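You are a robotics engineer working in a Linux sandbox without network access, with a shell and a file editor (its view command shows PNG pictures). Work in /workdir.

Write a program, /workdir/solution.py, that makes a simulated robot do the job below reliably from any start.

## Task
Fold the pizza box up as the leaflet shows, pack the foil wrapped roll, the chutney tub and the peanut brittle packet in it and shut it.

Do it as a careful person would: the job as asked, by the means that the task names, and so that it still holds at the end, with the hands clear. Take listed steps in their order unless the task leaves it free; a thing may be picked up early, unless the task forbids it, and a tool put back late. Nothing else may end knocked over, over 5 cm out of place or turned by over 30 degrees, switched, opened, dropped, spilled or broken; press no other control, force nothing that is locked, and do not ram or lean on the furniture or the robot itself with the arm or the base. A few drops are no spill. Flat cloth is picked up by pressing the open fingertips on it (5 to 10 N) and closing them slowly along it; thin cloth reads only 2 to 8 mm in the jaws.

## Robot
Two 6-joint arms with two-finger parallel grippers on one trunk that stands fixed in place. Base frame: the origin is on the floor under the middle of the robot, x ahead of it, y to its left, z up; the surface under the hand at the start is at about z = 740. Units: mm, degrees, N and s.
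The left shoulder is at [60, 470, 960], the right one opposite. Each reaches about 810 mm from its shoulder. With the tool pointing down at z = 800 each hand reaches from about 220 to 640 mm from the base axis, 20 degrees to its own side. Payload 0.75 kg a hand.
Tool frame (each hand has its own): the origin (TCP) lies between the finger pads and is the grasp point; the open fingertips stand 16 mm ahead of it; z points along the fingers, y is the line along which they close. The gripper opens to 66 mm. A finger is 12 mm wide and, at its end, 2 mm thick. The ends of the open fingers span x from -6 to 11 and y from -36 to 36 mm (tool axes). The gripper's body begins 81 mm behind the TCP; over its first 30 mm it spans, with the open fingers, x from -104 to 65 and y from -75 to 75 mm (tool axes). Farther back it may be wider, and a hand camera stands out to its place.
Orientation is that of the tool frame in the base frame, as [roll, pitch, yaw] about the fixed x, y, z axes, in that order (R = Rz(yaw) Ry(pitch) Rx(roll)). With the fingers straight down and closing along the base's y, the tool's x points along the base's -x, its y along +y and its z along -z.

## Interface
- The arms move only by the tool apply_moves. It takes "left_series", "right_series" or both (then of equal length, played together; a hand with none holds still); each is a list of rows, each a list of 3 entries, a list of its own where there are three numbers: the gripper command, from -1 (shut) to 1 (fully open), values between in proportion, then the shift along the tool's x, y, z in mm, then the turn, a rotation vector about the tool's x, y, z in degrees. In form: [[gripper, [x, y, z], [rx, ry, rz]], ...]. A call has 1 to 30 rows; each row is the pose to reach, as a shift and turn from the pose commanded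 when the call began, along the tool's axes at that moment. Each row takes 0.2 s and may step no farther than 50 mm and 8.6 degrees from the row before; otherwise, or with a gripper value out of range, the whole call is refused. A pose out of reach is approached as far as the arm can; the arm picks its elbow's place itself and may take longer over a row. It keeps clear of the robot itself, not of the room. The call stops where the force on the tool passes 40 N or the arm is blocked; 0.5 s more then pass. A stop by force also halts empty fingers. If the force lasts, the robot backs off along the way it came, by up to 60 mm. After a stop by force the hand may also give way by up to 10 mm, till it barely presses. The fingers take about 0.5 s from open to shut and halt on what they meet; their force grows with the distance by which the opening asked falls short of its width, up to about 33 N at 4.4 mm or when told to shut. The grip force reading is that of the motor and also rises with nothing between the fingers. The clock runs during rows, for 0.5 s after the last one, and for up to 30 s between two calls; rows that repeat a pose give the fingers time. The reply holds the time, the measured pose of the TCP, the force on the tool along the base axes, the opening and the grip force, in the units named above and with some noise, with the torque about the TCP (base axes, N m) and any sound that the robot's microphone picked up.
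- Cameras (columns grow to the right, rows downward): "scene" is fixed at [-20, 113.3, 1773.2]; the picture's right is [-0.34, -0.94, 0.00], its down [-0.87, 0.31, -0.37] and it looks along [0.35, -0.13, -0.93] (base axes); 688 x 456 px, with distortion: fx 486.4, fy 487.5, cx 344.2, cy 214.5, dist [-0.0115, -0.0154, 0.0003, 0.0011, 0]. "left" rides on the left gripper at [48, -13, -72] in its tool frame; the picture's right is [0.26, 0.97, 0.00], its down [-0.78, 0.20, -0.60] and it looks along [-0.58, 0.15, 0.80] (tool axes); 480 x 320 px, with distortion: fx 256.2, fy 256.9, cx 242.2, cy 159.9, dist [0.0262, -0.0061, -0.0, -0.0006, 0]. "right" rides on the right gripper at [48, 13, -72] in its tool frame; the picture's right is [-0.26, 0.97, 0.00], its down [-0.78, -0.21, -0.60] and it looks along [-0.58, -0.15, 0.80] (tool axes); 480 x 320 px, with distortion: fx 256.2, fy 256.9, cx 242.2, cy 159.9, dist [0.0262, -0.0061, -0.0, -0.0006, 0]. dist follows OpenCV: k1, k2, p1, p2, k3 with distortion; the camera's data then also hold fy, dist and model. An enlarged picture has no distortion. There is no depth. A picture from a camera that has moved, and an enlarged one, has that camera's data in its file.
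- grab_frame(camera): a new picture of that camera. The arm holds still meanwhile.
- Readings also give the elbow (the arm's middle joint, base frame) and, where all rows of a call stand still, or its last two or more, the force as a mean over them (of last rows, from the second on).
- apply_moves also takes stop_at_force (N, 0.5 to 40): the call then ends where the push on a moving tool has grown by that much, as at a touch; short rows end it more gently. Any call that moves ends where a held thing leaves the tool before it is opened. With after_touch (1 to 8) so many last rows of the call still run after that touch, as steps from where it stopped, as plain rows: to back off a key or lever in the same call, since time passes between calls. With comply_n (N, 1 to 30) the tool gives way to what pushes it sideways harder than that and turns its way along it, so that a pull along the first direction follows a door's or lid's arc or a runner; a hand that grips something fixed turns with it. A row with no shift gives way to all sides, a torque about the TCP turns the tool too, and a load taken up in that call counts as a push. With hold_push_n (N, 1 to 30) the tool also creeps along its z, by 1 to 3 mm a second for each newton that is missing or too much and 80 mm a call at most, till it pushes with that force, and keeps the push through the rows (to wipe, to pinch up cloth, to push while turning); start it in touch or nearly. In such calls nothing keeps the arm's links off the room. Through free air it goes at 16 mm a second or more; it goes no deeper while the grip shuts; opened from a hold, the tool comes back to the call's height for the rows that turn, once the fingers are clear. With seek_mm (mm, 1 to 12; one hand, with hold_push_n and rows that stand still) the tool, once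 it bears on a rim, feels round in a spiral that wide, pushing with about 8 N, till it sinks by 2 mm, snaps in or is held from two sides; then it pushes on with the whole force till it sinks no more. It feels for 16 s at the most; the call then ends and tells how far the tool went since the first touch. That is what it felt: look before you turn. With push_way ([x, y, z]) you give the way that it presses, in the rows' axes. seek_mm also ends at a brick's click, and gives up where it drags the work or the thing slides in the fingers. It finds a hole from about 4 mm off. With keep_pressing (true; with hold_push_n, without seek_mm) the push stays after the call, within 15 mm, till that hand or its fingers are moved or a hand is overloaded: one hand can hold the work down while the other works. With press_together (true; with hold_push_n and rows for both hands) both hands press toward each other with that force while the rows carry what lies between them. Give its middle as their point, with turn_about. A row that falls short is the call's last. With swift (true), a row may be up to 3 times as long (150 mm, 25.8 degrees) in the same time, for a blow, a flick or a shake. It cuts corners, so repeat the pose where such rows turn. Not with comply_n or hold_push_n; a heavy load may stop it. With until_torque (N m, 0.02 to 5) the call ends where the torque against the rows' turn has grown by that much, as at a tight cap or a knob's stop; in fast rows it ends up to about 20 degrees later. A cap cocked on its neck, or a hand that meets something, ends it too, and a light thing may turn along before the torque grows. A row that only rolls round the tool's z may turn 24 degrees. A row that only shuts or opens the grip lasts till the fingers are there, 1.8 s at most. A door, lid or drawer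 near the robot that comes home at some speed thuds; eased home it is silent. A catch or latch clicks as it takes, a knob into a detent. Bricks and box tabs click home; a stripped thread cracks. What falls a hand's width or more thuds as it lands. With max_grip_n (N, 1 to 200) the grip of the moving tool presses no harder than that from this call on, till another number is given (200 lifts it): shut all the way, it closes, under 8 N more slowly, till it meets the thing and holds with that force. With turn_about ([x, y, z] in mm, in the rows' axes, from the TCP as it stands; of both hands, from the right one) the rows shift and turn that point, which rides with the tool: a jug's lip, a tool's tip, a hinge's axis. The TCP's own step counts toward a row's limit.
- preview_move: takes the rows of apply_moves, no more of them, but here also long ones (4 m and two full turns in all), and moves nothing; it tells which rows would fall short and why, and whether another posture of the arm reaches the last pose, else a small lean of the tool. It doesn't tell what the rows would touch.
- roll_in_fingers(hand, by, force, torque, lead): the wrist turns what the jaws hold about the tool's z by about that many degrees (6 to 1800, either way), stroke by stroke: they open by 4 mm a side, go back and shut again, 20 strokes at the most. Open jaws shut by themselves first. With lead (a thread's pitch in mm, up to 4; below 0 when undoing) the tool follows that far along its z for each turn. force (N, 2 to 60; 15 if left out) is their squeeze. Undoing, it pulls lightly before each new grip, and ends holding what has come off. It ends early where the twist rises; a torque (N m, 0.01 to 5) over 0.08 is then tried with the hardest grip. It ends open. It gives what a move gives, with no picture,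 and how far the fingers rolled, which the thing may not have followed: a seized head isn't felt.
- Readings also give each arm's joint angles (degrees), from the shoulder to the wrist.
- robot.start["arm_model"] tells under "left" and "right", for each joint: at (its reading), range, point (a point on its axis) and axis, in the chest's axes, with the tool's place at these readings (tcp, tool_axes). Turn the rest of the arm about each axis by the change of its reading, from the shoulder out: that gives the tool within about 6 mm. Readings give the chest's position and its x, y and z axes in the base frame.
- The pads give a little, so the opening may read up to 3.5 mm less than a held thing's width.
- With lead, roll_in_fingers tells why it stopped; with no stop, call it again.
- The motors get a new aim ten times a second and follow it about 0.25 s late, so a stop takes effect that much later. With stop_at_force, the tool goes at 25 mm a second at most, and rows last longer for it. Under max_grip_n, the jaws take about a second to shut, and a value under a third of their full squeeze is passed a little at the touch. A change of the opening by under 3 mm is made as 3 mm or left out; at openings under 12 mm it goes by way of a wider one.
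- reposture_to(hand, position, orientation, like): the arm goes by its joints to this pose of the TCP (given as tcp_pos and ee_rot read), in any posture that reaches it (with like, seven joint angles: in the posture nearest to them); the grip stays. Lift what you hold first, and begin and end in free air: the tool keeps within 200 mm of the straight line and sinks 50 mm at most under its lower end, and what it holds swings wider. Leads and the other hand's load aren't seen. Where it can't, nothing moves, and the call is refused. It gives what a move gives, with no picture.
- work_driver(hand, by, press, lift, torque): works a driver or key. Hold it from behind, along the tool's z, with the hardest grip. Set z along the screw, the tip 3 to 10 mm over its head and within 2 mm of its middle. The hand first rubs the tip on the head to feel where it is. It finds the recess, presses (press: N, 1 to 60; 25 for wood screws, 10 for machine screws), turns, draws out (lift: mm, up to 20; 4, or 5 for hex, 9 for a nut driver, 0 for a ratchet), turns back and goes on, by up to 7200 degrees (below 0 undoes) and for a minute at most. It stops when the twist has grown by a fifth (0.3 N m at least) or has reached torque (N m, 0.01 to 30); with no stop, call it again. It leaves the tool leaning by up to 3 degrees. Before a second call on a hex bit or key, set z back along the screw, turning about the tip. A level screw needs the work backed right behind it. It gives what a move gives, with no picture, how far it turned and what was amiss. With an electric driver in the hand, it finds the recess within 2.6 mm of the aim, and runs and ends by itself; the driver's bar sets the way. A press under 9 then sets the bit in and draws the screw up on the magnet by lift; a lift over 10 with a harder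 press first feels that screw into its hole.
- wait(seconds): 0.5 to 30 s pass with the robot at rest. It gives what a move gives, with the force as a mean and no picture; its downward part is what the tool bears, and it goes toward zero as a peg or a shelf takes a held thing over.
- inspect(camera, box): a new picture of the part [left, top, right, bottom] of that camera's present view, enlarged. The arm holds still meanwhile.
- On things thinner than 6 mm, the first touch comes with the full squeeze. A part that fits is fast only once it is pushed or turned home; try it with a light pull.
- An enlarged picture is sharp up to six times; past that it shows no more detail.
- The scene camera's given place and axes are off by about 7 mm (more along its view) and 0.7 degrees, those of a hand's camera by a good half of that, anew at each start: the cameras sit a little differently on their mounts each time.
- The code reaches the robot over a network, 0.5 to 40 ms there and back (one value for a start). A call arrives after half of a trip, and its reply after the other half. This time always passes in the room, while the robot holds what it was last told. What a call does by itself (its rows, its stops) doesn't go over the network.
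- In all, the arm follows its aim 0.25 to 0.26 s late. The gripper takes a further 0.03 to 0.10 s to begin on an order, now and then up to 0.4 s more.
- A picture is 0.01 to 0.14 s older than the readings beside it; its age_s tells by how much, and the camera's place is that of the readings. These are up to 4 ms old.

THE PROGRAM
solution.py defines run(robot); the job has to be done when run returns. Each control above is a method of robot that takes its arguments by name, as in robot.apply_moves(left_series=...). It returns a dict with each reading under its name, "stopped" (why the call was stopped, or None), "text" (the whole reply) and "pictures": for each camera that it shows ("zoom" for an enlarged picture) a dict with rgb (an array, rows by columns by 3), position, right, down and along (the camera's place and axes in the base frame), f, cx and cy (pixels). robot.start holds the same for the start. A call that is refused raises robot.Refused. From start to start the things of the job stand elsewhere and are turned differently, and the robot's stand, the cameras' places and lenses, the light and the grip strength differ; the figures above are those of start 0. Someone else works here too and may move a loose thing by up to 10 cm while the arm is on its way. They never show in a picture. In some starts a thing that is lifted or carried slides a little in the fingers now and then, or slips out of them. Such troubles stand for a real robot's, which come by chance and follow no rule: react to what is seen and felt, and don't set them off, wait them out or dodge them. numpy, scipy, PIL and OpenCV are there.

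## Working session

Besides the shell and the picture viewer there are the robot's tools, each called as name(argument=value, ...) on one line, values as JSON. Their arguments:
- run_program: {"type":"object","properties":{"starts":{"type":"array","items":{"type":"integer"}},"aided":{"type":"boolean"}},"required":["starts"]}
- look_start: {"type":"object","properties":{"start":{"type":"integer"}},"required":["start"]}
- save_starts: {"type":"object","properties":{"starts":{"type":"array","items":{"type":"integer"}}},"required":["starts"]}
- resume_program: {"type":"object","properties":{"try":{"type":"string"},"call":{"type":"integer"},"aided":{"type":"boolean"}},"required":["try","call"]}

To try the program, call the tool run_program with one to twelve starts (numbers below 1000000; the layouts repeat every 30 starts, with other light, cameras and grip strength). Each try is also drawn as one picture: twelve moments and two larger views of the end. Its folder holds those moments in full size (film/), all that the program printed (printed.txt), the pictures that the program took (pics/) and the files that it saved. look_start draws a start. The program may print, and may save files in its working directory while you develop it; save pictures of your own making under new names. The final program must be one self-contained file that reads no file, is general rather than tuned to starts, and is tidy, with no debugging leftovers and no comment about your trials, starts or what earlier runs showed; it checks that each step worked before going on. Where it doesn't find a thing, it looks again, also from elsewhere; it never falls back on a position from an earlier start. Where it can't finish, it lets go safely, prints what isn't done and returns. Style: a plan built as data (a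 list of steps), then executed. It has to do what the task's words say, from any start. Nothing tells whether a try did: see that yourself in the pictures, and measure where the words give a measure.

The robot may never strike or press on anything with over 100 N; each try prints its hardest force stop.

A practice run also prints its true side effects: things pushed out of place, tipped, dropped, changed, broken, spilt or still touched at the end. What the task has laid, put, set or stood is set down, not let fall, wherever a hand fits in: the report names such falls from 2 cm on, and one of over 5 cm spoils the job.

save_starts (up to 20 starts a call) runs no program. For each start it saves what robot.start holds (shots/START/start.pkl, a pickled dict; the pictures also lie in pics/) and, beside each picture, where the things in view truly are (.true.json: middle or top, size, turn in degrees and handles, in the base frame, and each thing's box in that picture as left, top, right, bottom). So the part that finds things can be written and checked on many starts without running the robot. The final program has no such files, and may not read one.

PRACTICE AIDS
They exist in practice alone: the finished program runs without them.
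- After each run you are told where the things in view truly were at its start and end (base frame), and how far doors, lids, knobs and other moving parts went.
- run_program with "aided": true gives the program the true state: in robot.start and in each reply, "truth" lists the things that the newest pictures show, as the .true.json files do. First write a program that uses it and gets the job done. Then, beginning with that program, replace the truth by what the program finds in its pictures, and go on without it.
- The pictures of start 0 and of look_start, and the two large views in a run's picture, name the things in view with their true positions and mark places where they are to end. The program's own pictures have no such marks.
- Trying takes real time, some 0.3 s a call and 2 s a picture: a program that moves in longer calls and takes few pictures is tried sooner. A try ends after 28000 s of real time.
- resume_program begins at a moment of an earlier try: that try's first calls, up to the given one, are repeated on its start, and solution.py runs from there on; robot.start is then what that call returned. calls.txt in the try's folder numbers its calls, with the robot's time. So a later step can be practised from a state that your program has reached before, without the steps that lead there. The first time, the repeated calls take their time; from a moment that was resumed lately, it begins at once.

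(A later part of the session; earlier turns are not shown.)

```bash
cd /workdir && cat src/b_vision.py
```

```text
# ---------------------------------------------------------------- pictures

def sample(image, uv):
    return map_coordinates(image, uv.T[::-1], order=1, mode="nearest")


def is_table(warmth, green, light):
    return (warmth < 0.2) & (light > -0.8)


def is_card(warmth, green, light):
    return (warmth > 0.6) & (warmth < 1.4) & (green < 0.17) & (light > -1.1)


def is_yellow(warmth, green, light):
    return (warmth > 1.0) & (green > 0.17)


def is_green(warmth, green, light):
    return (warmth < 1.0) & (green > 0.27) & (light > -0.45)


def is_pale(warmth, green, light):
    return (warmth > 0.24) & (warmth < 0.62) & (np.abs(green) < 0.15) & (light > -0.35)


ROOM = np.array([[140.0, 780.0], [-800.0, 600.0]])      # x and y range of the maps


def cells(points, step):
    """Column and row of points in a map."""
    return ((np.asarray(points)[..., :2] - ROOM[:, 0]) / step)[..., ::-1]


def places(mask, step):
    return np.argwhere(mask) * step + ROOM[:, 0]


def disc(radius):
    return cv2.getStructuringElement(cv2.MORPH_ELLIPSE, (2 * int(radius) + 1,) * 2)


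def blobs(mask, opening, closing):
    """The filled patches of a mask, as contours."""
    mask = cv2.morphologyEx(mask.astype(np.uint8), cv2.MORPH_CLOSE, disc(closing))
    mask = cv2.morphologyEx(mask, cv2.MORPH_OPEN, disc(opening))
    return cv2.findContours(mask, cv2.RETR_EXTERNAL, cv2.CHAIN_APPROX_NONE)[0]


class View:
    """One picture with its camera's data. Colours are taken as log ratios to the table's blue, which is free of the
    camera's cast; edge points are kept undistorted, about the picture's centre."""

    def __init__(self, camera, picture):
        self.camera, self.rgb, self.f = camera, picture["rgb"], picture["f"]
        self.K = np.array([[self.f, 0, picture["cx"]], [0, picture.get("fy", self.f), picture["cy"]], [0, 0, 1.0]])
        self.dist = np.array(picture.get("dist", np.zeros(5)), float)
        axes = np.c_[picture["right"], picture["down"], picture["along"]]
        self.given = pose(picture["position"], Rotation.from_matrix(axes).as_matrix())
        self.smooth = cv2.GaussianBlur(self.rgb.astype(np.float32), (0, 0), 0.7) + 8
        red, green, blue = np.log(self.smooth).transpose(2, 0, 1)
        tones = np.dstack([red - blue, green - (red + blue) / 2, green])
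        lit = tones[green > np.percentile(green, 80) - 0.7]
        table = np.median(lit[lit[:, 0] < np.percentile(lit[:, 0], 3) + 0.15], axis=0)
        self.tones = tones - table
        self.tint = self.smooth[..., 0] - self.smooth[..., 2] * np.exp(table[0] + 0.4)
        self.q = self.width = self.outline = None

    def ideal(self, uv):
        if not len(uv):
            return np.zeros((0, 2))
        return cv2.undistortPoints(np.asarray(uv, float).reshape(-1, 1, 2), self.K, self.dist).reshape(-1, 2) * self.f

    def pixels(self, in_camera):
        points = np.asarray(in_camera, float).reshape(-1, 1, 3)
        return cv2.projectPoints(points, np.zeros(3), np.zeros(3), self.K, self.dist)[0].reshape(-1, 2)

    def card_outline(self):
        """Points where brown card borders on the blue table, with outward normals."""
        tint, found = self.tint, []
        for across, (a, b) in enumerate(((tint[:-1], tint[1:]), (tint[:, :-1], tint[:, 1:]))):
            v, u = np.nonzero(a * b < 0)
            t = a[v, u] / (a[v, u] - b[v, u])
            found.append(np.c_[u + t * across, v + t * (1 - across)])
        uv = np.vstack(found)
        gy, gx = np.gradient(cv2.GaussianBlur(np.clip(self.tones[..., 0], 0, 0.8), (0, 0), 1.2))
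        n = -np.c_[sample(gx, uv), sample(gy, uv)]
        n /= np.linalg.norm(n, axis=1)[:, None] + 1e-9

        def tones(depth):
            return [sample(tone, uv - depth * n) for tone in self.tones.transpose(2, 0, 1)]

        good = (is_card(*tones(2)) | is_card(*tones(3.5))) & (is_table(*tones(-2)) | is_table(*tones(-3.5)))
        good &= ~is_yellow(*tones(5))
        return self.ideal(uv[good]), n[good]

    def from_above(self, eye, height, step):
        """The tones on a level plane, as maps over x and y; not-a-number where the picture doesn't reach."""
        x, y = np.meshgrid(*(np.arange(low, high, step) for low, high in ROOM), indexing="ij")
        P = apply(inv(eye), np.dstack([x, y, np.full(x.shape, height)]))
        xy = P[..., :2] / np.maximum(P[..., 2:], 1)
        r2 = np.square(xy).sum(2, keepdims=True)
        uv = xy * (1 + self.dist[0] * r2 + self.dist[1] * r2 ** 2) * np.diag(self.K)[:2] + self.K[:2, 2]
        uv = np.where(r2 < 2, uv, -9).astype(np.float32)
        maps = cv2.remap(self.tones, uv, None, cv2.INTER_LINEAR, borderValue=(np.nan,) * 3)
        return maps.transpose(2, 0, 1)

    def dark_outline(self):
        """Points where something black borders on anything lighter, with outward normals."""
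        light = self.smooth.sum(2)
        level = np.log(light)
        v, u = np.nonzero(cv2.Canny(np.clip((level - 3) * 60, 0, 255).astype(np.uint8), 25, 60, L2gradient=True))
        gy, gx = np.gradient(level)
        uv, n = np.c_[u, v].astype(float), np.c_[gx[v, u], gy[v, u]]
        n /= np.linalg.norm(n, axis=1)[:, None] + 1e-9
        dark, bright = sample(light, uv - 4 * n), sample(light, uv + 4 * n)
        good = (bright > 1.6 * dark) & (dark < 0.5 * np.percentile(light, 85))
        uv, n, half = uv[good], n[good], (dark + bright)[good] / 2
        for _ in range(3):
            slope = np.maximum(sample(light, uv + n / 2) - sample(light, uv - n / 2), 1)
            uv = uv + n * np.clip((half - sample(light, uv)) / slope, -1, 1)[:, None]
        return self.ideal(uv), n


def project_edges(points, tangents, f):
    """Ideal pixels and picture normals of edge points given in the camera's frame."""
    xy = points[:, :2] / np.maximum(points[:, 2:], 1)
    way = tangents[:, :2] - xy * tangents[:, 2:]
    way /= np.linalg.norm(way, axis=1)[:, None] + 1e-9
    return xy * f, np.c_[way[:, 1], -way[:, 0]]


def finger_edges(width):
    """Points and tangents along the outline of both fingertips, tool frame."""
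    points, tangents = [], []
    for s in (1, -1):
        y = width / 2 + 0.1
        for a, b in (((7.2, y + 2.86, 16), (13.5, y + 14.9, -14)), ((-1.5, y, 16), (6.5, y, 16)),
                     ((-2.3, y, 16), (-14.5, y + 3.5, -19))):
            a, b = vec(*a) * (1, s, 1), vec(*b) * (1, s, 1)
            points += [a + t * (b - a) for t in np.linspace(0.08, 0.92, 25)]
            tangents += [b - a] * 25
    return np.array(points), np.array(tangents)


def placed_edges(poses, which=slice(None)):
    T = np.array(list(poses.values()))[EDGE_OWNERS[which]]
    points = np.einsum("nij,nj->ni", T[:, :3, :3], EDGE_POINTS[which]) + T[:, :3, 3]
    return points, np.einsum("nij,nj->ni", T[:, :3, :3], EDGE_TANGENTS[which])


def silhouette(view, poses):
    """Edge points on the box's outer outline: indices, ideal pixels, outward normals. Poses: camera frame."""
    points, tangents = placed_edges(poses)
    xy, n = project_edges(points, tangents, view.f)
    border = 80
    origin = view.K[:2, 2] + border
    mask = np.zeros([2 * (size + 2 * border) for size in view.rgb.shape[:2]], np.uint8)

    def corners(name, outline, heights):
        P = apply(poses[name], [(x, y, z) for z in heights for x, y in outline])
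        return ((P[:, :2] / np.maximum(P[:, 2:], 10) * view.f + origin) * 32).clip(-1e7, 1e7).astype(np.int32)

    for name, panel in PANELS.items():
        if name == "inner":
            for z in (0, CARD / 2, CARD):
                cv2.fillPoly(mask, [corners(name, panel[3], [z])], 1, shift=4)
        else:
            cv2.fillConvexPoly(mask, cv2.convexHull(corners(name, panel[3], (0, CARD))), 1, shift=4)
        for slot in SLOTS if name == "floor" else ():
            cv2.fillConvexPoly(mask, corners(name, slot, [CARD / 2]), 0, shift=4)

    def bare(p):
        u, v = np.round((p + origin) * 2).clip(-1, 1e6).astype(int).T
        inside = (u >= 0) & (v >= 0) & (u < mask.shape[1]) & (v < mask.shape[0])
        return inside & (mask[v * inside, u * inside] == 0)

    ahead, behind = bare(xy + n), bare(xy - n)
    which = np.nonzero((ahead != behind) & (points[:, 2] > 15))[0]
    return which, xy[which], np.where(ahead[:, None], n, -n)[which]


def pair(xy, n, other_xy, other_n, radius):
    """For each edge point the nearest like-facing other one, and whether it is near enough."""
    weight = 2 * radius + 3
    far, nearest = cKDTree(np.c_[other_xy, weight * other_n]).query(np.c_[xy, weight * n])
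    return nearest, far < 2.5 * radius + 3


def pixel_slopes(points, n, f):
    """How far an edge moves along its normal for each mm that its point moves in the camera's frame."""
    return np.c_[n, -(n * points[:, :2]).sum(1) / points[:, 2]] * f / points[:, 2:]


class Belief:
    """Joint estimate, with covariance, of the arms' and cameras' errors, the box's pose and its crease angles."""
    JOINTS = {"left": slice(0, 6), "right": slice(6, 12)}
    FOOT = {"left": slice(12, 18), "right": slice(18, 24)}
    MOUNT = {"left": slice(24, 30), "right": slice(30, 36), "scene": slice(36, 42)}
    BOX = slice(42, 48)
    FOLDS = slice(48, 48 + len(CREASES))
    JITTER = slice(FOLDS.stop, FOLDS.stop + 6)

    def __init__(self, chains):
        self.chains = chains
        self.x = np.zeros(self.JITTER.stop)
        joints, foot = [1.0, 1.0, 1.2, 2.5, 2.5, 2.5], [1.5] * 3 + [0.003] * 3
        mount, scene = [3, 3, 4] + [0.005] * 3, [6, 6, 12] + [0.012] * 3
        spread = joints * 2 + foot * 2 + mount * 2 + scene + [1] * 6 + [0.1] * len(CREASES) + [1] * 6
        self.P = np.diag(np.square(spread))

    def reset(self, part, value, spread):
        """Forget what is known about a part of the state and start it anew."""
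        self.x[part] = value
        self.P[part, :] = 0
        self.P[:, part] = 0
        self.P[part, part] = np.diag(np.square(np.broadcast_to(spread, self.x[part].shape)))

    def put(self, box):
        """The box should have come to this pose."""
        self.reset(self.BOX, [*box[:3, 3], 0, 0, np.arctan2(box[1, 0], box[0, 0])], [10, 10, 0.2, 1e-3, 1e-3, 0.05])

    def loosen(self, shift, turn):
        """The box may have slid on the table."""
        self.P[self.BOX, self.BOX] += np.diag(np.square([shift, shift, 0, 0, 0, np.radians(turn)]))

    def expect(self, crease, angle, spread):
        i = self.FOLDS.start + CREASES.index(crease)
        self.reset(slice(i, i + 1), angle, spread)

    @property
    def box(self):
        b = self.x[self.BOX]
        return pose(b[:3], rodrigues([b[3], b[4], 0]) @ rodrigues(b[5] * Z))

    @property
    def angles(self):
        return dict(zip(CREASES, self.x[self.FOLDS]))

    def outline(self):
        poses = panel_poses(self.angles)
        return np.vstack([apply(self.box @ poses[name], [(x, y, 0) for x, y in PANELS[name][3]]) for name in PANELS])

    def doubt(self, crease):
        i = self.FOLDS.start + CREASES.index(crease)
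        return np.sqrt(self.P[i, i])

    def foot(self, hand):
        shoulder = pose(self.chains[hand].points[1])
        return shoulder @ nudge(self.x[self.FOOT[hand]]) @ inv(shoulder)

    def correction(self, hand, q):
        """Turns a pose as read at joint readings q into the true one."""
        chain = self.chains[hand]
        return self.foot(hand) @ chain.forward(q + self.x[self.JOINTS[hand]])[0] @ inv(chain.forward(q)[0])

    def joints_for(self, hand, goal, q):
        """Joint readings near q at which the tool truly stands at the goal, or None."""
        offsets = self.x[self.JOINTS[hand]]
        true = self.chains[hand].solve(inv(self.foot(hand)) @ goal, q + offsets)
        return None if true is None else true - offsets

    def eye(self, view):
        """True pose of the camera that took a picture."""
        T = view.given @ nudge(self.x[self.MOUNT[view.camera]]) @ nudge(self.x[self.JITTER])
        return T if view.camera == "scene" else self.correction(view.camera, view.q) @ T

    def eye_slopes(self, view):
        """Shift and turn of the camera, in its own axes, for each entry of the state."""
        G = np.zeros((6, len(self.x)))
        G[:, self.MOUNT[view.camera]] = G[:, self.JITTER] = np.eye(6)
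        if view.camera != "scene":
            T = self.eye(view)
            _, points, axes = self.chains[view.camera].forward(view.q)
            back = np.kron(np.eye(2), T[:3, :3].T)
            G[:, self.JOINTS[view.camera]] = back @ np.radians(np.c_[np.cross(axes, T[:3, 3] - points), axes]).T
            lever = np.cross(np.eye(3), T[:3, 3] - points[1]).T
            G[:, self.FOOT[view.camera]] = back @ np.block([[np.eye(3), lever], [np.zeros((3, 3)), np.eye(3)]])
        return G

    def refine(self, measure, radii):
        """Robust Gauss-Newton update; measure(radius) gives misses (px), their slopes and their noise."""
        x0, prior, H = self.x.copy(), inv(self.P), None
        for radius in radii:
            miss, J, noise = measure(radius)
            if len(miss) < 12:
                self.x = x0
                return np.zeros(0)
            w = 1 / (1 + (2 * miss / radius) ** 2) / np.maximum(noise, 2 * radius) ** 2
            H = J.T @ (J * w[:, None]) + prior
            self.x = self.x - np.linalg.solve(H, J.T @ (w * miss) + prior @ (self.x - x0))
        self.P = inv(H)
        return miss

    def see_fingers(self, view, tool):
        """Learn how a hand's camera sits on its mount from its own fingertips. `tool` is the pose as read."""
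        seen, facing = view.dark_outline()
        if len(seen) < 50:
            return 0.0
        points, tangents = finger_edges(view.width)
        middles = np.c_[np.full(len(points), 2), np.sign(points[:, 1]) * (view.width / 2 + 3), np.zeros(len(points))]

        def measure(radius):
            T = inv(view.given @ nudge(self.x[self.MOUNT[view.camera]])) @ tool
            P = apply(T, points)
            xy, n = project_edges(P, tangents @ T[:3, :3].T, view.f)
            n *= np.sign(((xy - project_edges(apply(T, middles), P, view.f)[0]) * n).sum(1))[:, None]
            nearest, good = pair(xy, n, seen, facing, radius)
            slopes = pixel_slopes(P, n, view.f)
            J = np.zeros((len(P), len(self.x)))
            J[:, self.MOUNT[view.camera]] = -np.c_[slopes, np.cross(P, slopes)]
            return ((xy - seen[nearest]) * n).sum(1)[good], J[good], 3.0

        return np.sum(np.abs(self.refine(measure, (25, 15, 10, 6, 4, 2, 1.5, 1.5))) < 0.8) / len(points)

    def find_box(self, view, turns):
        """Look for the box all over the table, turned by any of these angles; start anew there if it has moved."""
        step, size, eye = 4.0, 110, self.eye(view)
        tones = view.from_above(eye, TABLE, step)
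        evidence = is_card(*tones).astype(np.float32) - is_table(*tones)
        poses, found = panel_poses(self.angles), []
        for turn in turns:
            box, stencil = self.box @ pose(R=spin(Z, turn)), np.zeros((2 * size + 1,) * 2, np.uint8)
            for name, panel in PANELS.items():
                P = apply(box @ poses[name], [(x, y, CARD) for x, y in panel[3]]) - eye[:3, 3]
                P = P * (TABLE - eye[2, 3]) / P[:, 2:] + eye[:3, 3] - box[:3, 3]
                cv2.fillPoly(stencil, [np.round(16 * (P[:, 1::-1] / step + size)).astype(np.int32)], 1, shift=4)
            weights = 2.0 * stencil - cv2.dilate(stencil, disc(5))
            score = cv2.filter2D(evidence, -1, weights, borderType=cv2.BORDER_CONSTANT) / np.abs(weights).sum()
            found.append((score.max(), *places(score == score.max(), step)[0], turn))
            if turn == 0:
                here = sample(cv2.dilate(score, disc(2)), cells([box[:3, 3]], step))[0]
        best, x, y, turn = max(found)
        if best > here + 0.02:
            self.put(pose((x, y, TABLE), self.box[:3, :3] @ spin(Z, turn)))
        return best

    def near_box(self, view, seen, facing):
        """Those edge points whose rays pass near the box."""
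        eye, corners = inv(self.box) @ self.eye(view), apply(inv(self.box), self.outline())
        rays = np.c_[seen / view.f, np.ones(len(seen))] @ eye[:3, :3].T
        near = np.zeros(len(seen), bool)
        for height in np.linspace(0, corners[:, 2].max(), 4):
            P = eye[:3, 3] + rays * (height - eye[2, 3]) / np.minimum(rays[:, 2:], -1e-3)
            near |= np.all((P > corners.min(0) - 50) & (P < corners.max(0) + 50), axis=1)
        return seen[near], facing[near]

    def see_box(self, view, reach):
        """Fit the box to a picture, searching `reach` mm wide. Gives the share of the outline that fits."""
        view.outline = view.outline or self.near_box(view, *view.card_outline())
        seen, facing = view.outline
        if len(seen) < 30:
            return 0.0
        self.reset(self.JITTER, 0, [0.01] * 3 + [1e-5] * 3 if view.camera == "scene" else [0.5] * 3 + [0.003] * 3)
        scale = view.f / np.linalg.norm(self.eye(view)[:3, 3] - self.box[:3, 3])
        G = self.eye_slopes(view)

        def measure(radius):
            world = inv(self.eye(view))
            box = world @ self.box
            poses = {name: box @ T for name, T in panel_poses(self.angles).items()}
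            which, xy, n = silhouette(view, poses)
            if len(which) < 12:
                return [], None, None
            nearest, good = pair(seen, facing, xy, n, radius)
            which, xy, n = which[nearest[good]], xy[nearest[good]], n[nearest[good]]
            P = placed_edges(poses, which)[0]
            slopes = pixel_slopes(P, n, view.f)
            J = -np.c_[slopes, np.cross(P, slopes)] @ G
            J[:, self.BOX] = np.c_[slopes @ world[:3, :3], np.cross(P - box[:3, 3], slopes) @ world[:3, :3]]
            for i, crease in enumerate(CREASES):
                _, point, axis, _ = PANELS[crease]
                swing = np.cross(poses[crease][:3, :3] @ axis, P - apply(poses[crease], (*point, CARD / 2)))
                J[:, self.FOLDS.start + i] = np.radians((swing * slopes).sum(1)) * CARRIED[EDGE_OWNERS[which], i]
            return ((xy - seen[good]) * n).sum(1), J, 3.0 * max(1, scale)

        radii = [r for r in reach * scale * 0.7 ** np.arange(14) if r > 1.5] + [1.5] * 3
        miss = self.refine(measure, radii)
        return np.sum(np.abs(miss) < max(1.2, scale)) / len(seen)



# An item: its size, and the colour, height, length and breadth of the patch by which it is known.
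Item = namedtuple("Item", "name size colour level patch")
ROLL = Item("foil wrapped roll", (115, 36, 24), is_pale, 22, (112, 32))
TUB = Item("chutney tub", (50, 50, 24), is_green, 24, (34, 34))
PACKET = Item("peanut brittle packet", (75, 40, 18), is_yellow, 9, (75, 40))
ITEMS = ROLL, TUB, PACKET


def spot(item, view, eye, floor=TABLE):
    """Pose of an item's foot, its length along x, or None if it is not wholly in the picture."""
    step, found = 1.5, []
    tones = view.from_above(eye, floor + item.level, step)
    mask = item.colour(*tones)
    if item is ROLL:
        mask &= cv2.dilate(cv2.erode(is_green(*tones).astype(np.uint8), disc(2)), disc(11)) == 0
    if item is PACKET:
        glare = (tones[2] > 0.4) & (tones[0] > 0.2)
        mask |= glare & (cv2.dilate(cv2.erode(mask.astype(np.uint8), disc(1)), disc(10)) > 0)
    for contour in blobs(mask, 3 if item is ROLL else 1, 3 if item is TUB else 1):
        m = cv2.moments(contour if item is ROLL else cv2.convexHull(contour))
        if m["m00"] < 50:
            continue
        middle = vec(m["m01"], m["m10"]) / m["m00"] * step + ROOM[:, 0]
        spread = np.array([[m["mu02"], m["mu11"]], [m["mu11"], m["mu20"]]]) / m["m00"] * step ** 2
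        if item is PACKET:
            smear = item.size[2] * (middle - eye[:2, 3]) / (eye[2, 3] - floor)
            spread -= np.outer(smear, smear) / 8
        sizes, axes = np.linalg.eigh(spread)
        sizes = np.sqrt(np.abs(sizes[::-1]) * (16 if item is TUB else 12)) + step
        misfit = np.max(np.abs(sizes - item.patch) / (5 + 0.08 * np.array(item.patch)))
        if misfit < 1 and in_plain_view(contour, tones, 9 if item is TUB else 4):
            found.append((misfit, *middle, np.degrees(np.arctan2(axes[1, 1], axes[0, 1]))))
    if not found:
        return None
    _, x, y, turn = min(found)
    return pose((x, y, floor), spin(Z, 0 if item is TUB else turn))


def in_plain_view(contour, tones, distance):
    """Whether a patch lies on table or card, with no arm or picture's edge across it."""
    patch = cv2.drawContours(np.zeros(tones[0].shape, np.uint8), [contour], 0, 1, -1)
    around = tones[:, cv2.dilate(patch, disc(distance + 2)) > cv2.dilate(patch, disc(distance))]
    return np.mean((around[0] < 0.22) | (around[0] > 0.58) | (around[1] > 0.15)) > 0.8


def leaflet_points(view, eye):
    """Where the leaflet hides the table."""
    step = 4.0
    tones = view.from_above(eye, TABLE, step)
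    mask = np.zeros(tones[0].shape, np.uint8)
    for contour in blobs(is_pale(*tones) & (tones[2] > 0.2), 2, 1):
        if cv2.contourArea(contour) * step ** 2 > 8000:
            cv2.drawContours(mask, [contour], 0, 1)
    points = places(mask, step)
    return points[points[:, 0] > 400]
```

```bash
cd /workdir && cat src/d_fold.py
```

```text
# ---------------------------------------------------------------- folding

def polar(angle, radius=1.0):
    """Point on a panel folded by this angle, in its crease's frame."""
    return vec(0, radius * np.cos(np.radians(angle)), radius * np.sin(np.radians(angle)))


def leaning(hand, lean, camera_out=True):
    """Tool axes in the box frame: jaws across the box, the hand leaning to its own side."""
    side = SIDE[hand] * Y
    return aim(-Z - side * np.tan(np.radians(lean)), side if camera_out else -side)


# Starting a flat panel: where along its crease, its depth, the side of the hand's camera, how far behind the crease
# the pinning fingertip stands, the hand's lean, its least tilt, and the angle at which a finger gets under the edge.
Edge = namedtuple("Edge", "hand station length camera stance lean tilt enough")
EDGES = {
    "near side": Edge("right", 0, 50.5, -Y, 9, 0, 18, 10),
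    "far side": Edge("right", -40, 50.5, -Y, 9, 0, 18, 10),
    "inner": Edge("left", 0, 47.7, -X, 2, -25, 38, 14),
    "near wing": Edge("right", -240, 42.6, -Y, 9, 0, 18, 11),
    "far wing": Edge("right", -240, 42.6, -Y, 9, 0, 18, 11),
    "flap": Edge("right", 0, 43, -X, 9, 0, 18, 12),
}
# Folding it over: how the left hand pins the box (spot, lean, opening), where and with which tool axes the right one
# pushes, to what angle and how hard, and the angle to which the card then springs back.
Fold = namedtuple("Fold", "pin station axes end force rest")
FOLDS = {
    "near side": Fold(((15, 45), 45, 60), -15, leaning("right", 35), 146, 16, 83),
    "far side": Fold(((-15, 45), 45, 60), -15, leaning("right", 35), 146, 16, 83),
    "near wing": Fold(((15, -190), 40, 44), -252, leaning("right", 35), 158, 8, 89),
    "far wing": Fold(((-15, -190), 40, 44), -252, leaning("right", 35), 158, 8, 89),
    "flap": Fold(((0, -185), 40, 44), 0, spin(X, 30) @ DOWN, 104, 4, 60),
}
LEVEL = -2.4      # tilt of the jaws at which the outer fingertip is just off the table


class Folder(Body):
    """Strokes of the fingers on the box, at the pose and the crease angles that it is believed to have."""

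    def crease(self, name, station):
        """Frame at a point of a crease: x along it, y out to the unfolded panel's edge, z the way the panel rises."""
        parent, point, axis, _ = PANELS[name]
        local = pose(vec(*point, CARD / 2) + station * np.abs(axis), np.c_[axis, np.cross(Z, axis), Z])
        return self.belief.box @ panel_poses(self.belief.angles)[parent] @ local

    def raised(self, hand, *shift):
        return To(pose(self.belief.box[:3, :3] @ shift) @ self.goal(hand))

    def pin(self, hand, spot, lean, opening=60.0, force=24.0):
        """Press the box onto the table with both fingertips."""
        R, B = leaning(hand, lean, lean > 42), self.belief.box
        self.reach(hand, To(B @ finger(R, vec(*spot, 14)), opening))
        self.go(hand, To(B @ finger(R, vec(*spot, 6))), To(push=-force * Z), pace=6)
        tips(self, hand, 'pin')

    def unpin(self, hand):
        self.go(hand, To(push=FREE), self.raised(hand, 0, 0, 10), pace=8)
        self.go(hand, self.raised(hand, 0, 0, 80))

    def drag(self, hand, target):
        """Slide the box over the table under the fingertips. It follows their turn only while it slides, so they
        go in small circles on the way."""
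        B = self.belief.box
        self.pin(hand, (np.clip(305 - B[0, 3], 0, 45), 0), 20, JAW)
        held, (far, turn) = inv(B) @ self.goal(hand), gap(B, target)
        circles = round(max(0, turn / 7 - far / 150))
        way = [pose(spin(Z, 360 * circles * t) @ X * min(18, 72 * circles * min(t, 1 - t))) @ blend(B, target, t) @ held
               for t in np.linspace(0, 1, 12 * circles + 2)]
        self.go(hand, *[To(b, push=9 * unit((b - a)[:3, 3]) - 25 * Z) for a, b in zip(way, way[1:])], To(push=-25 * Z),
                pace=13)
        tips(self, hand, 'dragged')
        self.unpin(hand)
        self.belief.put(target)

    def slide_by_front(self, hand, target):
        """Take the box by its finished front wall and slide it to a pose."""
        B, grip = self.belief.box, finger(DOWN, vec(0, 83.2, 30))
        self.reach(hand, To(B @ grip, 34), 20)
        self.settle(hand)
        self.go(hand, To(jaw=0), To(), To())
        self.go(hand, To(target @ grip), pace=12)
        self.settle(hand)
        self.go(hand, To(jaw=34), To(), To(target @ pose(60 * Z) @ grip))
        self.belief.put(target)

    def lift_edge(self, name):
        """Pin the card behind a crease with one fingertip, grip the flat panel's edge with the other and tilt the
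        hand, so that the edge stays raised."""
        hand, station, length, camera, stance, lean, least, _ = EDGES[name]
        rest, F = max(0.0, self.belief.angles[name]), self.crease(name, station)
        side, outward = np.sign(F[:3, 0] @ camera), F[:3, 1]
        R = spin(Y, -side * lean) @ aim(-Z, side * X)

        def at(tilt, jaw, height=0.0):
            return F @ finger(spin(X, tilt) @ R, vec(0, -stance, height + CARD / 2), jaw, -np.sign(R[1, 1]))

        def span(tilt):
            rise = np.sin(np.radians(rest - LEVEL)) + stance / length * np.sin(np.radians(tilt - LEVEL))
            return length * np.sqrt(1 - rise ** 2) + stance * np.cos(np.radians(tilt))

        def slant():
            across = self.tool(hand)[:3, 1]
            return np.degrees(np.arcsin(across[2] * np.sign(across @ outward)))

        def stage(tilt, squeeze=7.0):
            jaw = span(tilt) + slack
            return To(at(tilt, jaw), min(jaw - squeeze, JAW))

        level, slack, snug = LEVEL, 0.0, span(LEVEL)
        wide = min(JAW, snug + 7)
        self.reach(hand, To(at(level, wide, 8), wide))
        self.settle(hand)
        self.go(hand, To(at(level, wide)), To(push=-7 * Z), pace=6)
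        self.go(hand, To(at(level, snug), snug), To(), To(push=-22 * Z - 3 * outward), pace=6)
        for _ in range(3):
            if abs(slant() - LEVEL) < 0.35:
                break
            level -= slant() - LEVEL
            self.go(hand, To(at(level, snug)))
        self.go(hand, stage(level, 10), To(), To())
        tips(self, hand, f'grip {snug:.1f}')
        slack = np.clip(self.width(hand) - snug, -5, 2)
        top = max(least, np.interp(rest, (0, 5, 12), (18, 27, 36)))
        self.go(hand, stage(top / 2), stage(top), *[To()] * 5, pace=8)
        tips(self, hand, f'{top:.0f} {span(top) + slack:.1f}')
        self.go(hand, stage(top / 2), stage(top / 2, -5), To(push=FREE), pace=10)
        self.go(hand, self.raised(hand, 0, 0, 10), self.raised(hand, 0, 0, 75))

    def press_over(self, hand, name):
        """Fold a raised panel past upright with one finger and let the crease set."""
        (_, station, R, end, force, _), length = FOLDS[name], EDGES[name].length
        F = self.crease(name, station)
        R = spin(X, -4) @ F[:3, :3].T @ self.belief.box[:3, :3] @ R
        outer, start = np.sign(R[1, 1]), self.belief.angles[name]
        lowest, face = 0.5 + 5 * abs(R[2, 0]), min(90, np.degrees(np.arctan2(-R[2, 2], -R[1, 2])))

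        def at(angle, out=0.0, up=0.0):
            edge, jaw = polar(angle, length), np.interp(angle, (50, 90), (JAW, 36))
            tip = polar(angle, length - 11)
            if angle < face:
                tip = edge - polar(face, np.clip((edge[2] - lowest) / polar(face)[2], 0, 11))
            tip += polar(angle - 90, CARD / 2) + out * Y + polar(face, up)
            push = np.interp(angle, (40, 70), (-7, 0)) * Y
            push += polar(angle + 90, np.interp(angle, (40, end - 20, end), (0, min(5, force), force)))
            return To(F @ finger(R, tip, jaw, outer), jaw, F[:3, :3] @ push * (out == 0))

        self.reach(hand, at(start, 7, 50))
        self.go(hand, at(start, 7, 8))
        self.settle(hand)
        self.go(hand, at(start, 7), at(start), To(), pace=4)
        tips(self, hand, 'start')
        self.go(hand, *[at(angle) for angle in np.arange(end, start, -6)[::-1]], pace=8)
        self.dwell()
        tips(self, hand, 'over')
        free = min(80, FOLDS[name].rest)
        self.go(hand, *[at(angle) for angle in np.linspace(end, free, 5)], at(free, 6, 45), pace=14)

    def fold_ear(self, hand, s):
        """The outer finger turns an ear in, low down; the inner one takes over and the jaws pinch it to its wall."""
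        e, B, R = SIDE[hand], self.belief.box, leaning(hand, 25)
        root = apply(panel_poses(self.belief.angles)[SIDES[s] + " side"], (s * 94, e * 83.2, CARD / 2))

        def at(outer, inner, out, up=0.0):
            return To(B @ finger(R, root + vec(-s * (outer + inner) / 2, e * out, up)), inner - outer)

        self.reach(hand, at(-15, 35, 33))
        self.go(hand, at(10, 60, 34), at(25, 75, 26), at(31, 78, 12), at(29, 78, -6), at(19, 34, -6), pace=7)
        self.go(hand, at(18, 33, 12), at(-22, 33, 12), pace=4)
        tips(self, hand, 'swap')
        self.go(hand, at(-23, 38, -8), at(-22, 35, -28), at(-3, 25, -30), pace=7)
        self.dwell()
        tips(self, hand, 'pinch')
        self.go(hand, at(-20, 44, -25), at(-20, 44, 8), at(-20, 44, 8, 60), pace=14)

    def across_front(self, outer, tilt, jaw=JAW, push=FREE):
        """Waypoint with the jaws across the front wall: the outer fingertip at this y and z, the hand leaning out."""
        B = self.belief.box
        return To(B @ finger(spin(X, -tilt) @ DOWN, vec(25, *outer), jaw, 1), jaw, B[:3, :3] @ push)

    def on_front(self, angle, radius, jaw=JAW, force=0.0):
        point = vec(0, 86.5, CARD / 2) + polar(angle, radius) + polar(angle - 90, CARD / 2)
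        return self.across_front(point[1:], 45, jaw, polar(angle + 90, force))

    def loosen_front(self, hand):
        """Lift the front wall by the raised edge of its inner wall, so that it stays off the table."""
        def at(y, z):
            return self.across_front((y, z), 30)

        def bent(front, inner):
            return at(*apply(panel_poses(dict(front=front, top=10, inner=inner))["inner"], (0, 184, 0))[1:])

        self.reach(hand, at(202, 14))
        self.settle(hand)
        self.go(hand, at(202, 5), at(181, 5), at(178, 20), bent(15, 30), bent(30, 42), bent(42, 46), pace=6)
        self.dwell()
        tips(self, hand, 'lifted')
        self.go(hand, bent(25, 35), bent(10, 22), at(205, 35), pace=10)

    def curl_inner(self, hand):
        """Fold the inner wall far over the front wall, which the other hand holds down."""
        B, R = self.belief.box, leaning(hand, 45)

        def at(y, z, push=FREE):
            return To(B @ finger(R, vec(0, y, z)), JAW, B[:3, :3] @ push)

        def bent(angle):
            off = CARD / 2 + 4.5 * abs(polar(angle - 135)[2])
            point = vec(0, 144.2, 2.8) + polar(angle, 38) + polar(angle - 90, off)
            return at(*point[1:], polar(angle + 90, np.interp(angle, (30, 150), (1, 4))))

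        self.reach(hand, at(206, 15))
        self.settle(hand)
        self.go(hand, at(206, 6), at(186, 6), pace=6)
        tips(self, hand, 'under')
        self.go(hand, *map(bent, range(26, 157, 10)), pace=6)
        self.dwell()
        tips(self, hand, 'curl')
        self.go(hand, *map(bent, (130, 105, 80)), at(175, 60), pace=10)

    def raise_front(self, hand):
        """Wedge a finger under the front wall and stand it up against the ears."""
        at = self.across_front
        self.reach(hand, at((158, 12), 45))
        self.settle(hand)
        self.go(hand, at((158, 3), 45), at((156, 2), 45, push=-4 * Z), at((132, 2), 45, push=-4 * Z), pace=5)
        tips(self, hand, 'under')
        self.go(hand, *[self.on_front(angle, 40, force=4) for angle in (20, 45, 65, 92)], pace=6)
        self.dwell(4)
        tips(self, hand, 'up')
        self.go(hand, self.on_front(65, 42), self.on_front(35, 48), pace=10)
        self.go(hand, self.raised(hand, 0, 40, 50))

    def hold_sides(self, hand):
        """Lay the fingers on the back ears and press: that stands both side walls upright and pins the box."""
        R, B = leaning(hand, 55, False), self.belief.box
        self.reach(hand, To(B @ finger(R, vec(0, -60, 62)), JAW))
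        self.settle(hand)
        self.go(hand, To(B @ finger(R, vec(0, -60, 45))), To(push=-12 * Z), pace=5)
        self.go(hand, To(jaw=58), To(jaw=52), To(jaw=46), To(push=-20 * Z), pace=5)
        tips(self, hand, 'hold')

    def roll_front(self, hand):
        """One finger holds the front wall upright; the other turns the inner wall down over the ears."""
        def spanning(top, inner, height, down):
            outer = vec(0, 87.9, height)
            across = outer - apply(panel_poses(dict(front=90, top=top, inner=inner))["inner"], (0, 181, 0))
            tilt = np.degrees(np.arctan2(-across[2], across[1]))
            return self.across_front(outer[1:], tilt, np.linalg.norm(across), vec(0, -3, -down))

        start = self.on_front(35, 48)
        self.reach(hand, start._replace(pose=pose((0, 40, 50)) @ start.pose), 200)
        self.go(hand, start, pace=15)
        self.go(hand, self.on_front(55, 47), self.on_front(72, 43, force=2), self.on_front(90, 38, force=3),
                self.on_front(90, 38, jaw=48, force=3), pace=5)
        tips(self, hand, 'up')
        for stage in ((3, 85, 36, 0), (5, 102, 33, 1), (8, 120, 29, 3), (12, 138, 24, 5), (25, 140, 20, 6)):
            self.go(hand, spanning(*stage), pace=5)
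            tips(self, hand, stage)
        self.go(hand, self.across_front((87.9, 18), 0, 12, -6 * Z), To(self.across_front((87.9, 18), 0, 9).pose, 0),
                To(), To())
        self.dwell(4)
        tips(self, hand, 'shut')

    def press_rim(self, hand):
        """Press the rim of the double wall, which the other hand spans, until the tabs click into the floor."""
        B, R = self.belief.box, aim(vec(0.45, 0.2, -1), -Y)

        def at(y, z, force=0.0):
            return To(B @ finger(R, vec(-55, y, z)), 0, -force * Z)

        self.go(hand, To(B @ finger(R, vec(-60, 10, 110)), 0, FREE, True), at(81, 80), at(81, 66))
        self.heard = ""
        for y in (81, 78, 84):
            self.go(hand, at(y, 66), pace=6)
            self.settle(hand)
            self.go(hand, at(y, 57), at(y, 56, 10), pace=4)
            tips(self, hand, 'touch')
            self.go(OTHER[hand], To(jaw=10), To(), To(), To())
            force = 18
            while force < 40 and np.linalg.norm(self.reply[hand + "_contact_force"]) < 33:
                self.go(hand, at(y, 54, force), *[To()] * 5, pace=4)
                tips(self, hand, force)
                force += 5
            self.dwell(4)
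            tips(self, hand, 'pressed')
            self.go(hand, at(y, 56), at(y, 70), pace=8)
            if self.heard.count("click") >= 2:
                break
            self.go(OTHER[hand], To(jaw=0), To(), To(), To())
        self.go(hand, self.raised(hand, 0, -90, 25))

    def hold_rim(self, hand):
        """Lay the fingers on the front wall's rim and press."""
        R, B = leaning(hand, 55, False), self.belief.box
        self.reach(hand, To(B @ finger(R, vec(0, 76, 66)), 56))
        self.settle(hand)
        self.go(hand, To(B @ finger(R, vec(0, 76, 56))), To(push=-20 * Z), pace=5)
        tips(self, hand, 'rim')

    def lift_lid(self, hand):
        """Take the flat lid by a wing and swing it up with the back wall, so that it stays off the table."""
        B, grip = self.belief.box, finger(leaning(hand, 40, False), vec(-77, -222, 27))

        def at(angle):
            return To(B @ panel_poses(dict(back=angle))["lid"] @ grip)

        self.reach(hand, To(B @ grip @ pose(-55 * Z), 26))
        self.go(hand, at(0))
        self.settle(hand)
        self.go(hand, To(jaw=0), To(), To())
        tips(self, hand, 'wing')
        self.go(hand, *[at(angle) for angle in np.linspace(0, 60, 7)], pace=12)
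        self.dwell()
        tips(self, hand, 'up')
        self.go(hand, at(45), at(30), To(jaw=26), To(), To(), pace=12)
        self.go(hand, To(self.goal(hand) @ pose(-55 * Z)))

    def on_lid(self, hand, back, lid, station=-283.0, off=3.0):
        """Waypoint with both fingertips on the outside of the lid."""
        B, T = self.belief.box, panel_poses(dict(back=back, lid=lid))["lid"]
        R = leaning(hand, np.interp(back + lid, (20, 60), (50, 60)), False)
        return To(B @ finger(R, apply(T, (0, station, -off))), 50)

    def push_lid(self, hand, stages):
        """Get behind the open lid and push it through these stages of back wall angle, lid angle and station."""
        back, lid = self.belief.angles["back"], self.belief.angles["lid"]
        self.reach(hand, self.on_lid(hand, back, lid, -355, 0 if back + lid < 40 else 40))
        self.go(hand, self.on_lid(hand, back, lid, -335, 22), self.on_lid(hand, back, lid, off=22), pace=12)
        self.go(hand, *[self.on_lid(hand, *stage) for stage in stages if stage[0] + stage[1] > back + lid + 10], pace=10)
        tips(self, hand, 'pushed')

    def tucking(self, lid, flap, down=28.0, above=0.0):
        """Waypoint with one fingertip on the lid and the other on its flap."""
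        B, poses = self.belief.box, panel_poses(dict(back=90, lid=lid, flap=flap))
        front = apply(poses["flap"], (0, -300 - down, 0))
        across = front - apply(poses["lid"], (0, -270, 0))
        R, jaw = spin(X, np.degrees(np.arctan2(across[2], across[1]))) @ DOWN, np.linalg.norm(across)
        return To(B @ finger(R, front + above * Z, jaw, 1), jaw)

    def tuck_flap(self):
        """The left hand takes the lowered lid over and tucks its flap in while the right one backs the box."""
        B, flap, R = self.belief.box, self.belief.angles["flap"], leaning("right", 50, False)
        self.go("left", self.tucking(64, flap, above=40)._replace(by_joints=True), self.tucking(64, flap, above=8),
                max_grip_n=20)
        self.go("left", self.tucking(68, flap), pace=6)
        tips(self, 'left', 'take')
        self.go("right", self.raised("right", 0, -90, 10), To(B @ finger(R, vec(0, -115, 44)), 50))
        self.go("right", To(B @ finger(R, vec(0, -91, 44))), pace=6)
        for stage in ((70, 75), (71, 92), (72, 112), (76, 108, 26), (80, 104, 22)):
            self.go("left", self.tucking(*stage), pace=5)
            tips(self, 'left', stage)
        self.go("left", To(B @ finger(DOWN, vec(0, 35, 76), 50, -1), 50), To(B @ finger(DOWN, vec(0, 35, 56), 50, -1)),
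                To(push=-8 * Z), pace=5)
        self.dwell()
        tips(self, 'left', 'press')
        self.go("right", self.raised("right", 0, -60, 20))
        self.unpin("left")
```

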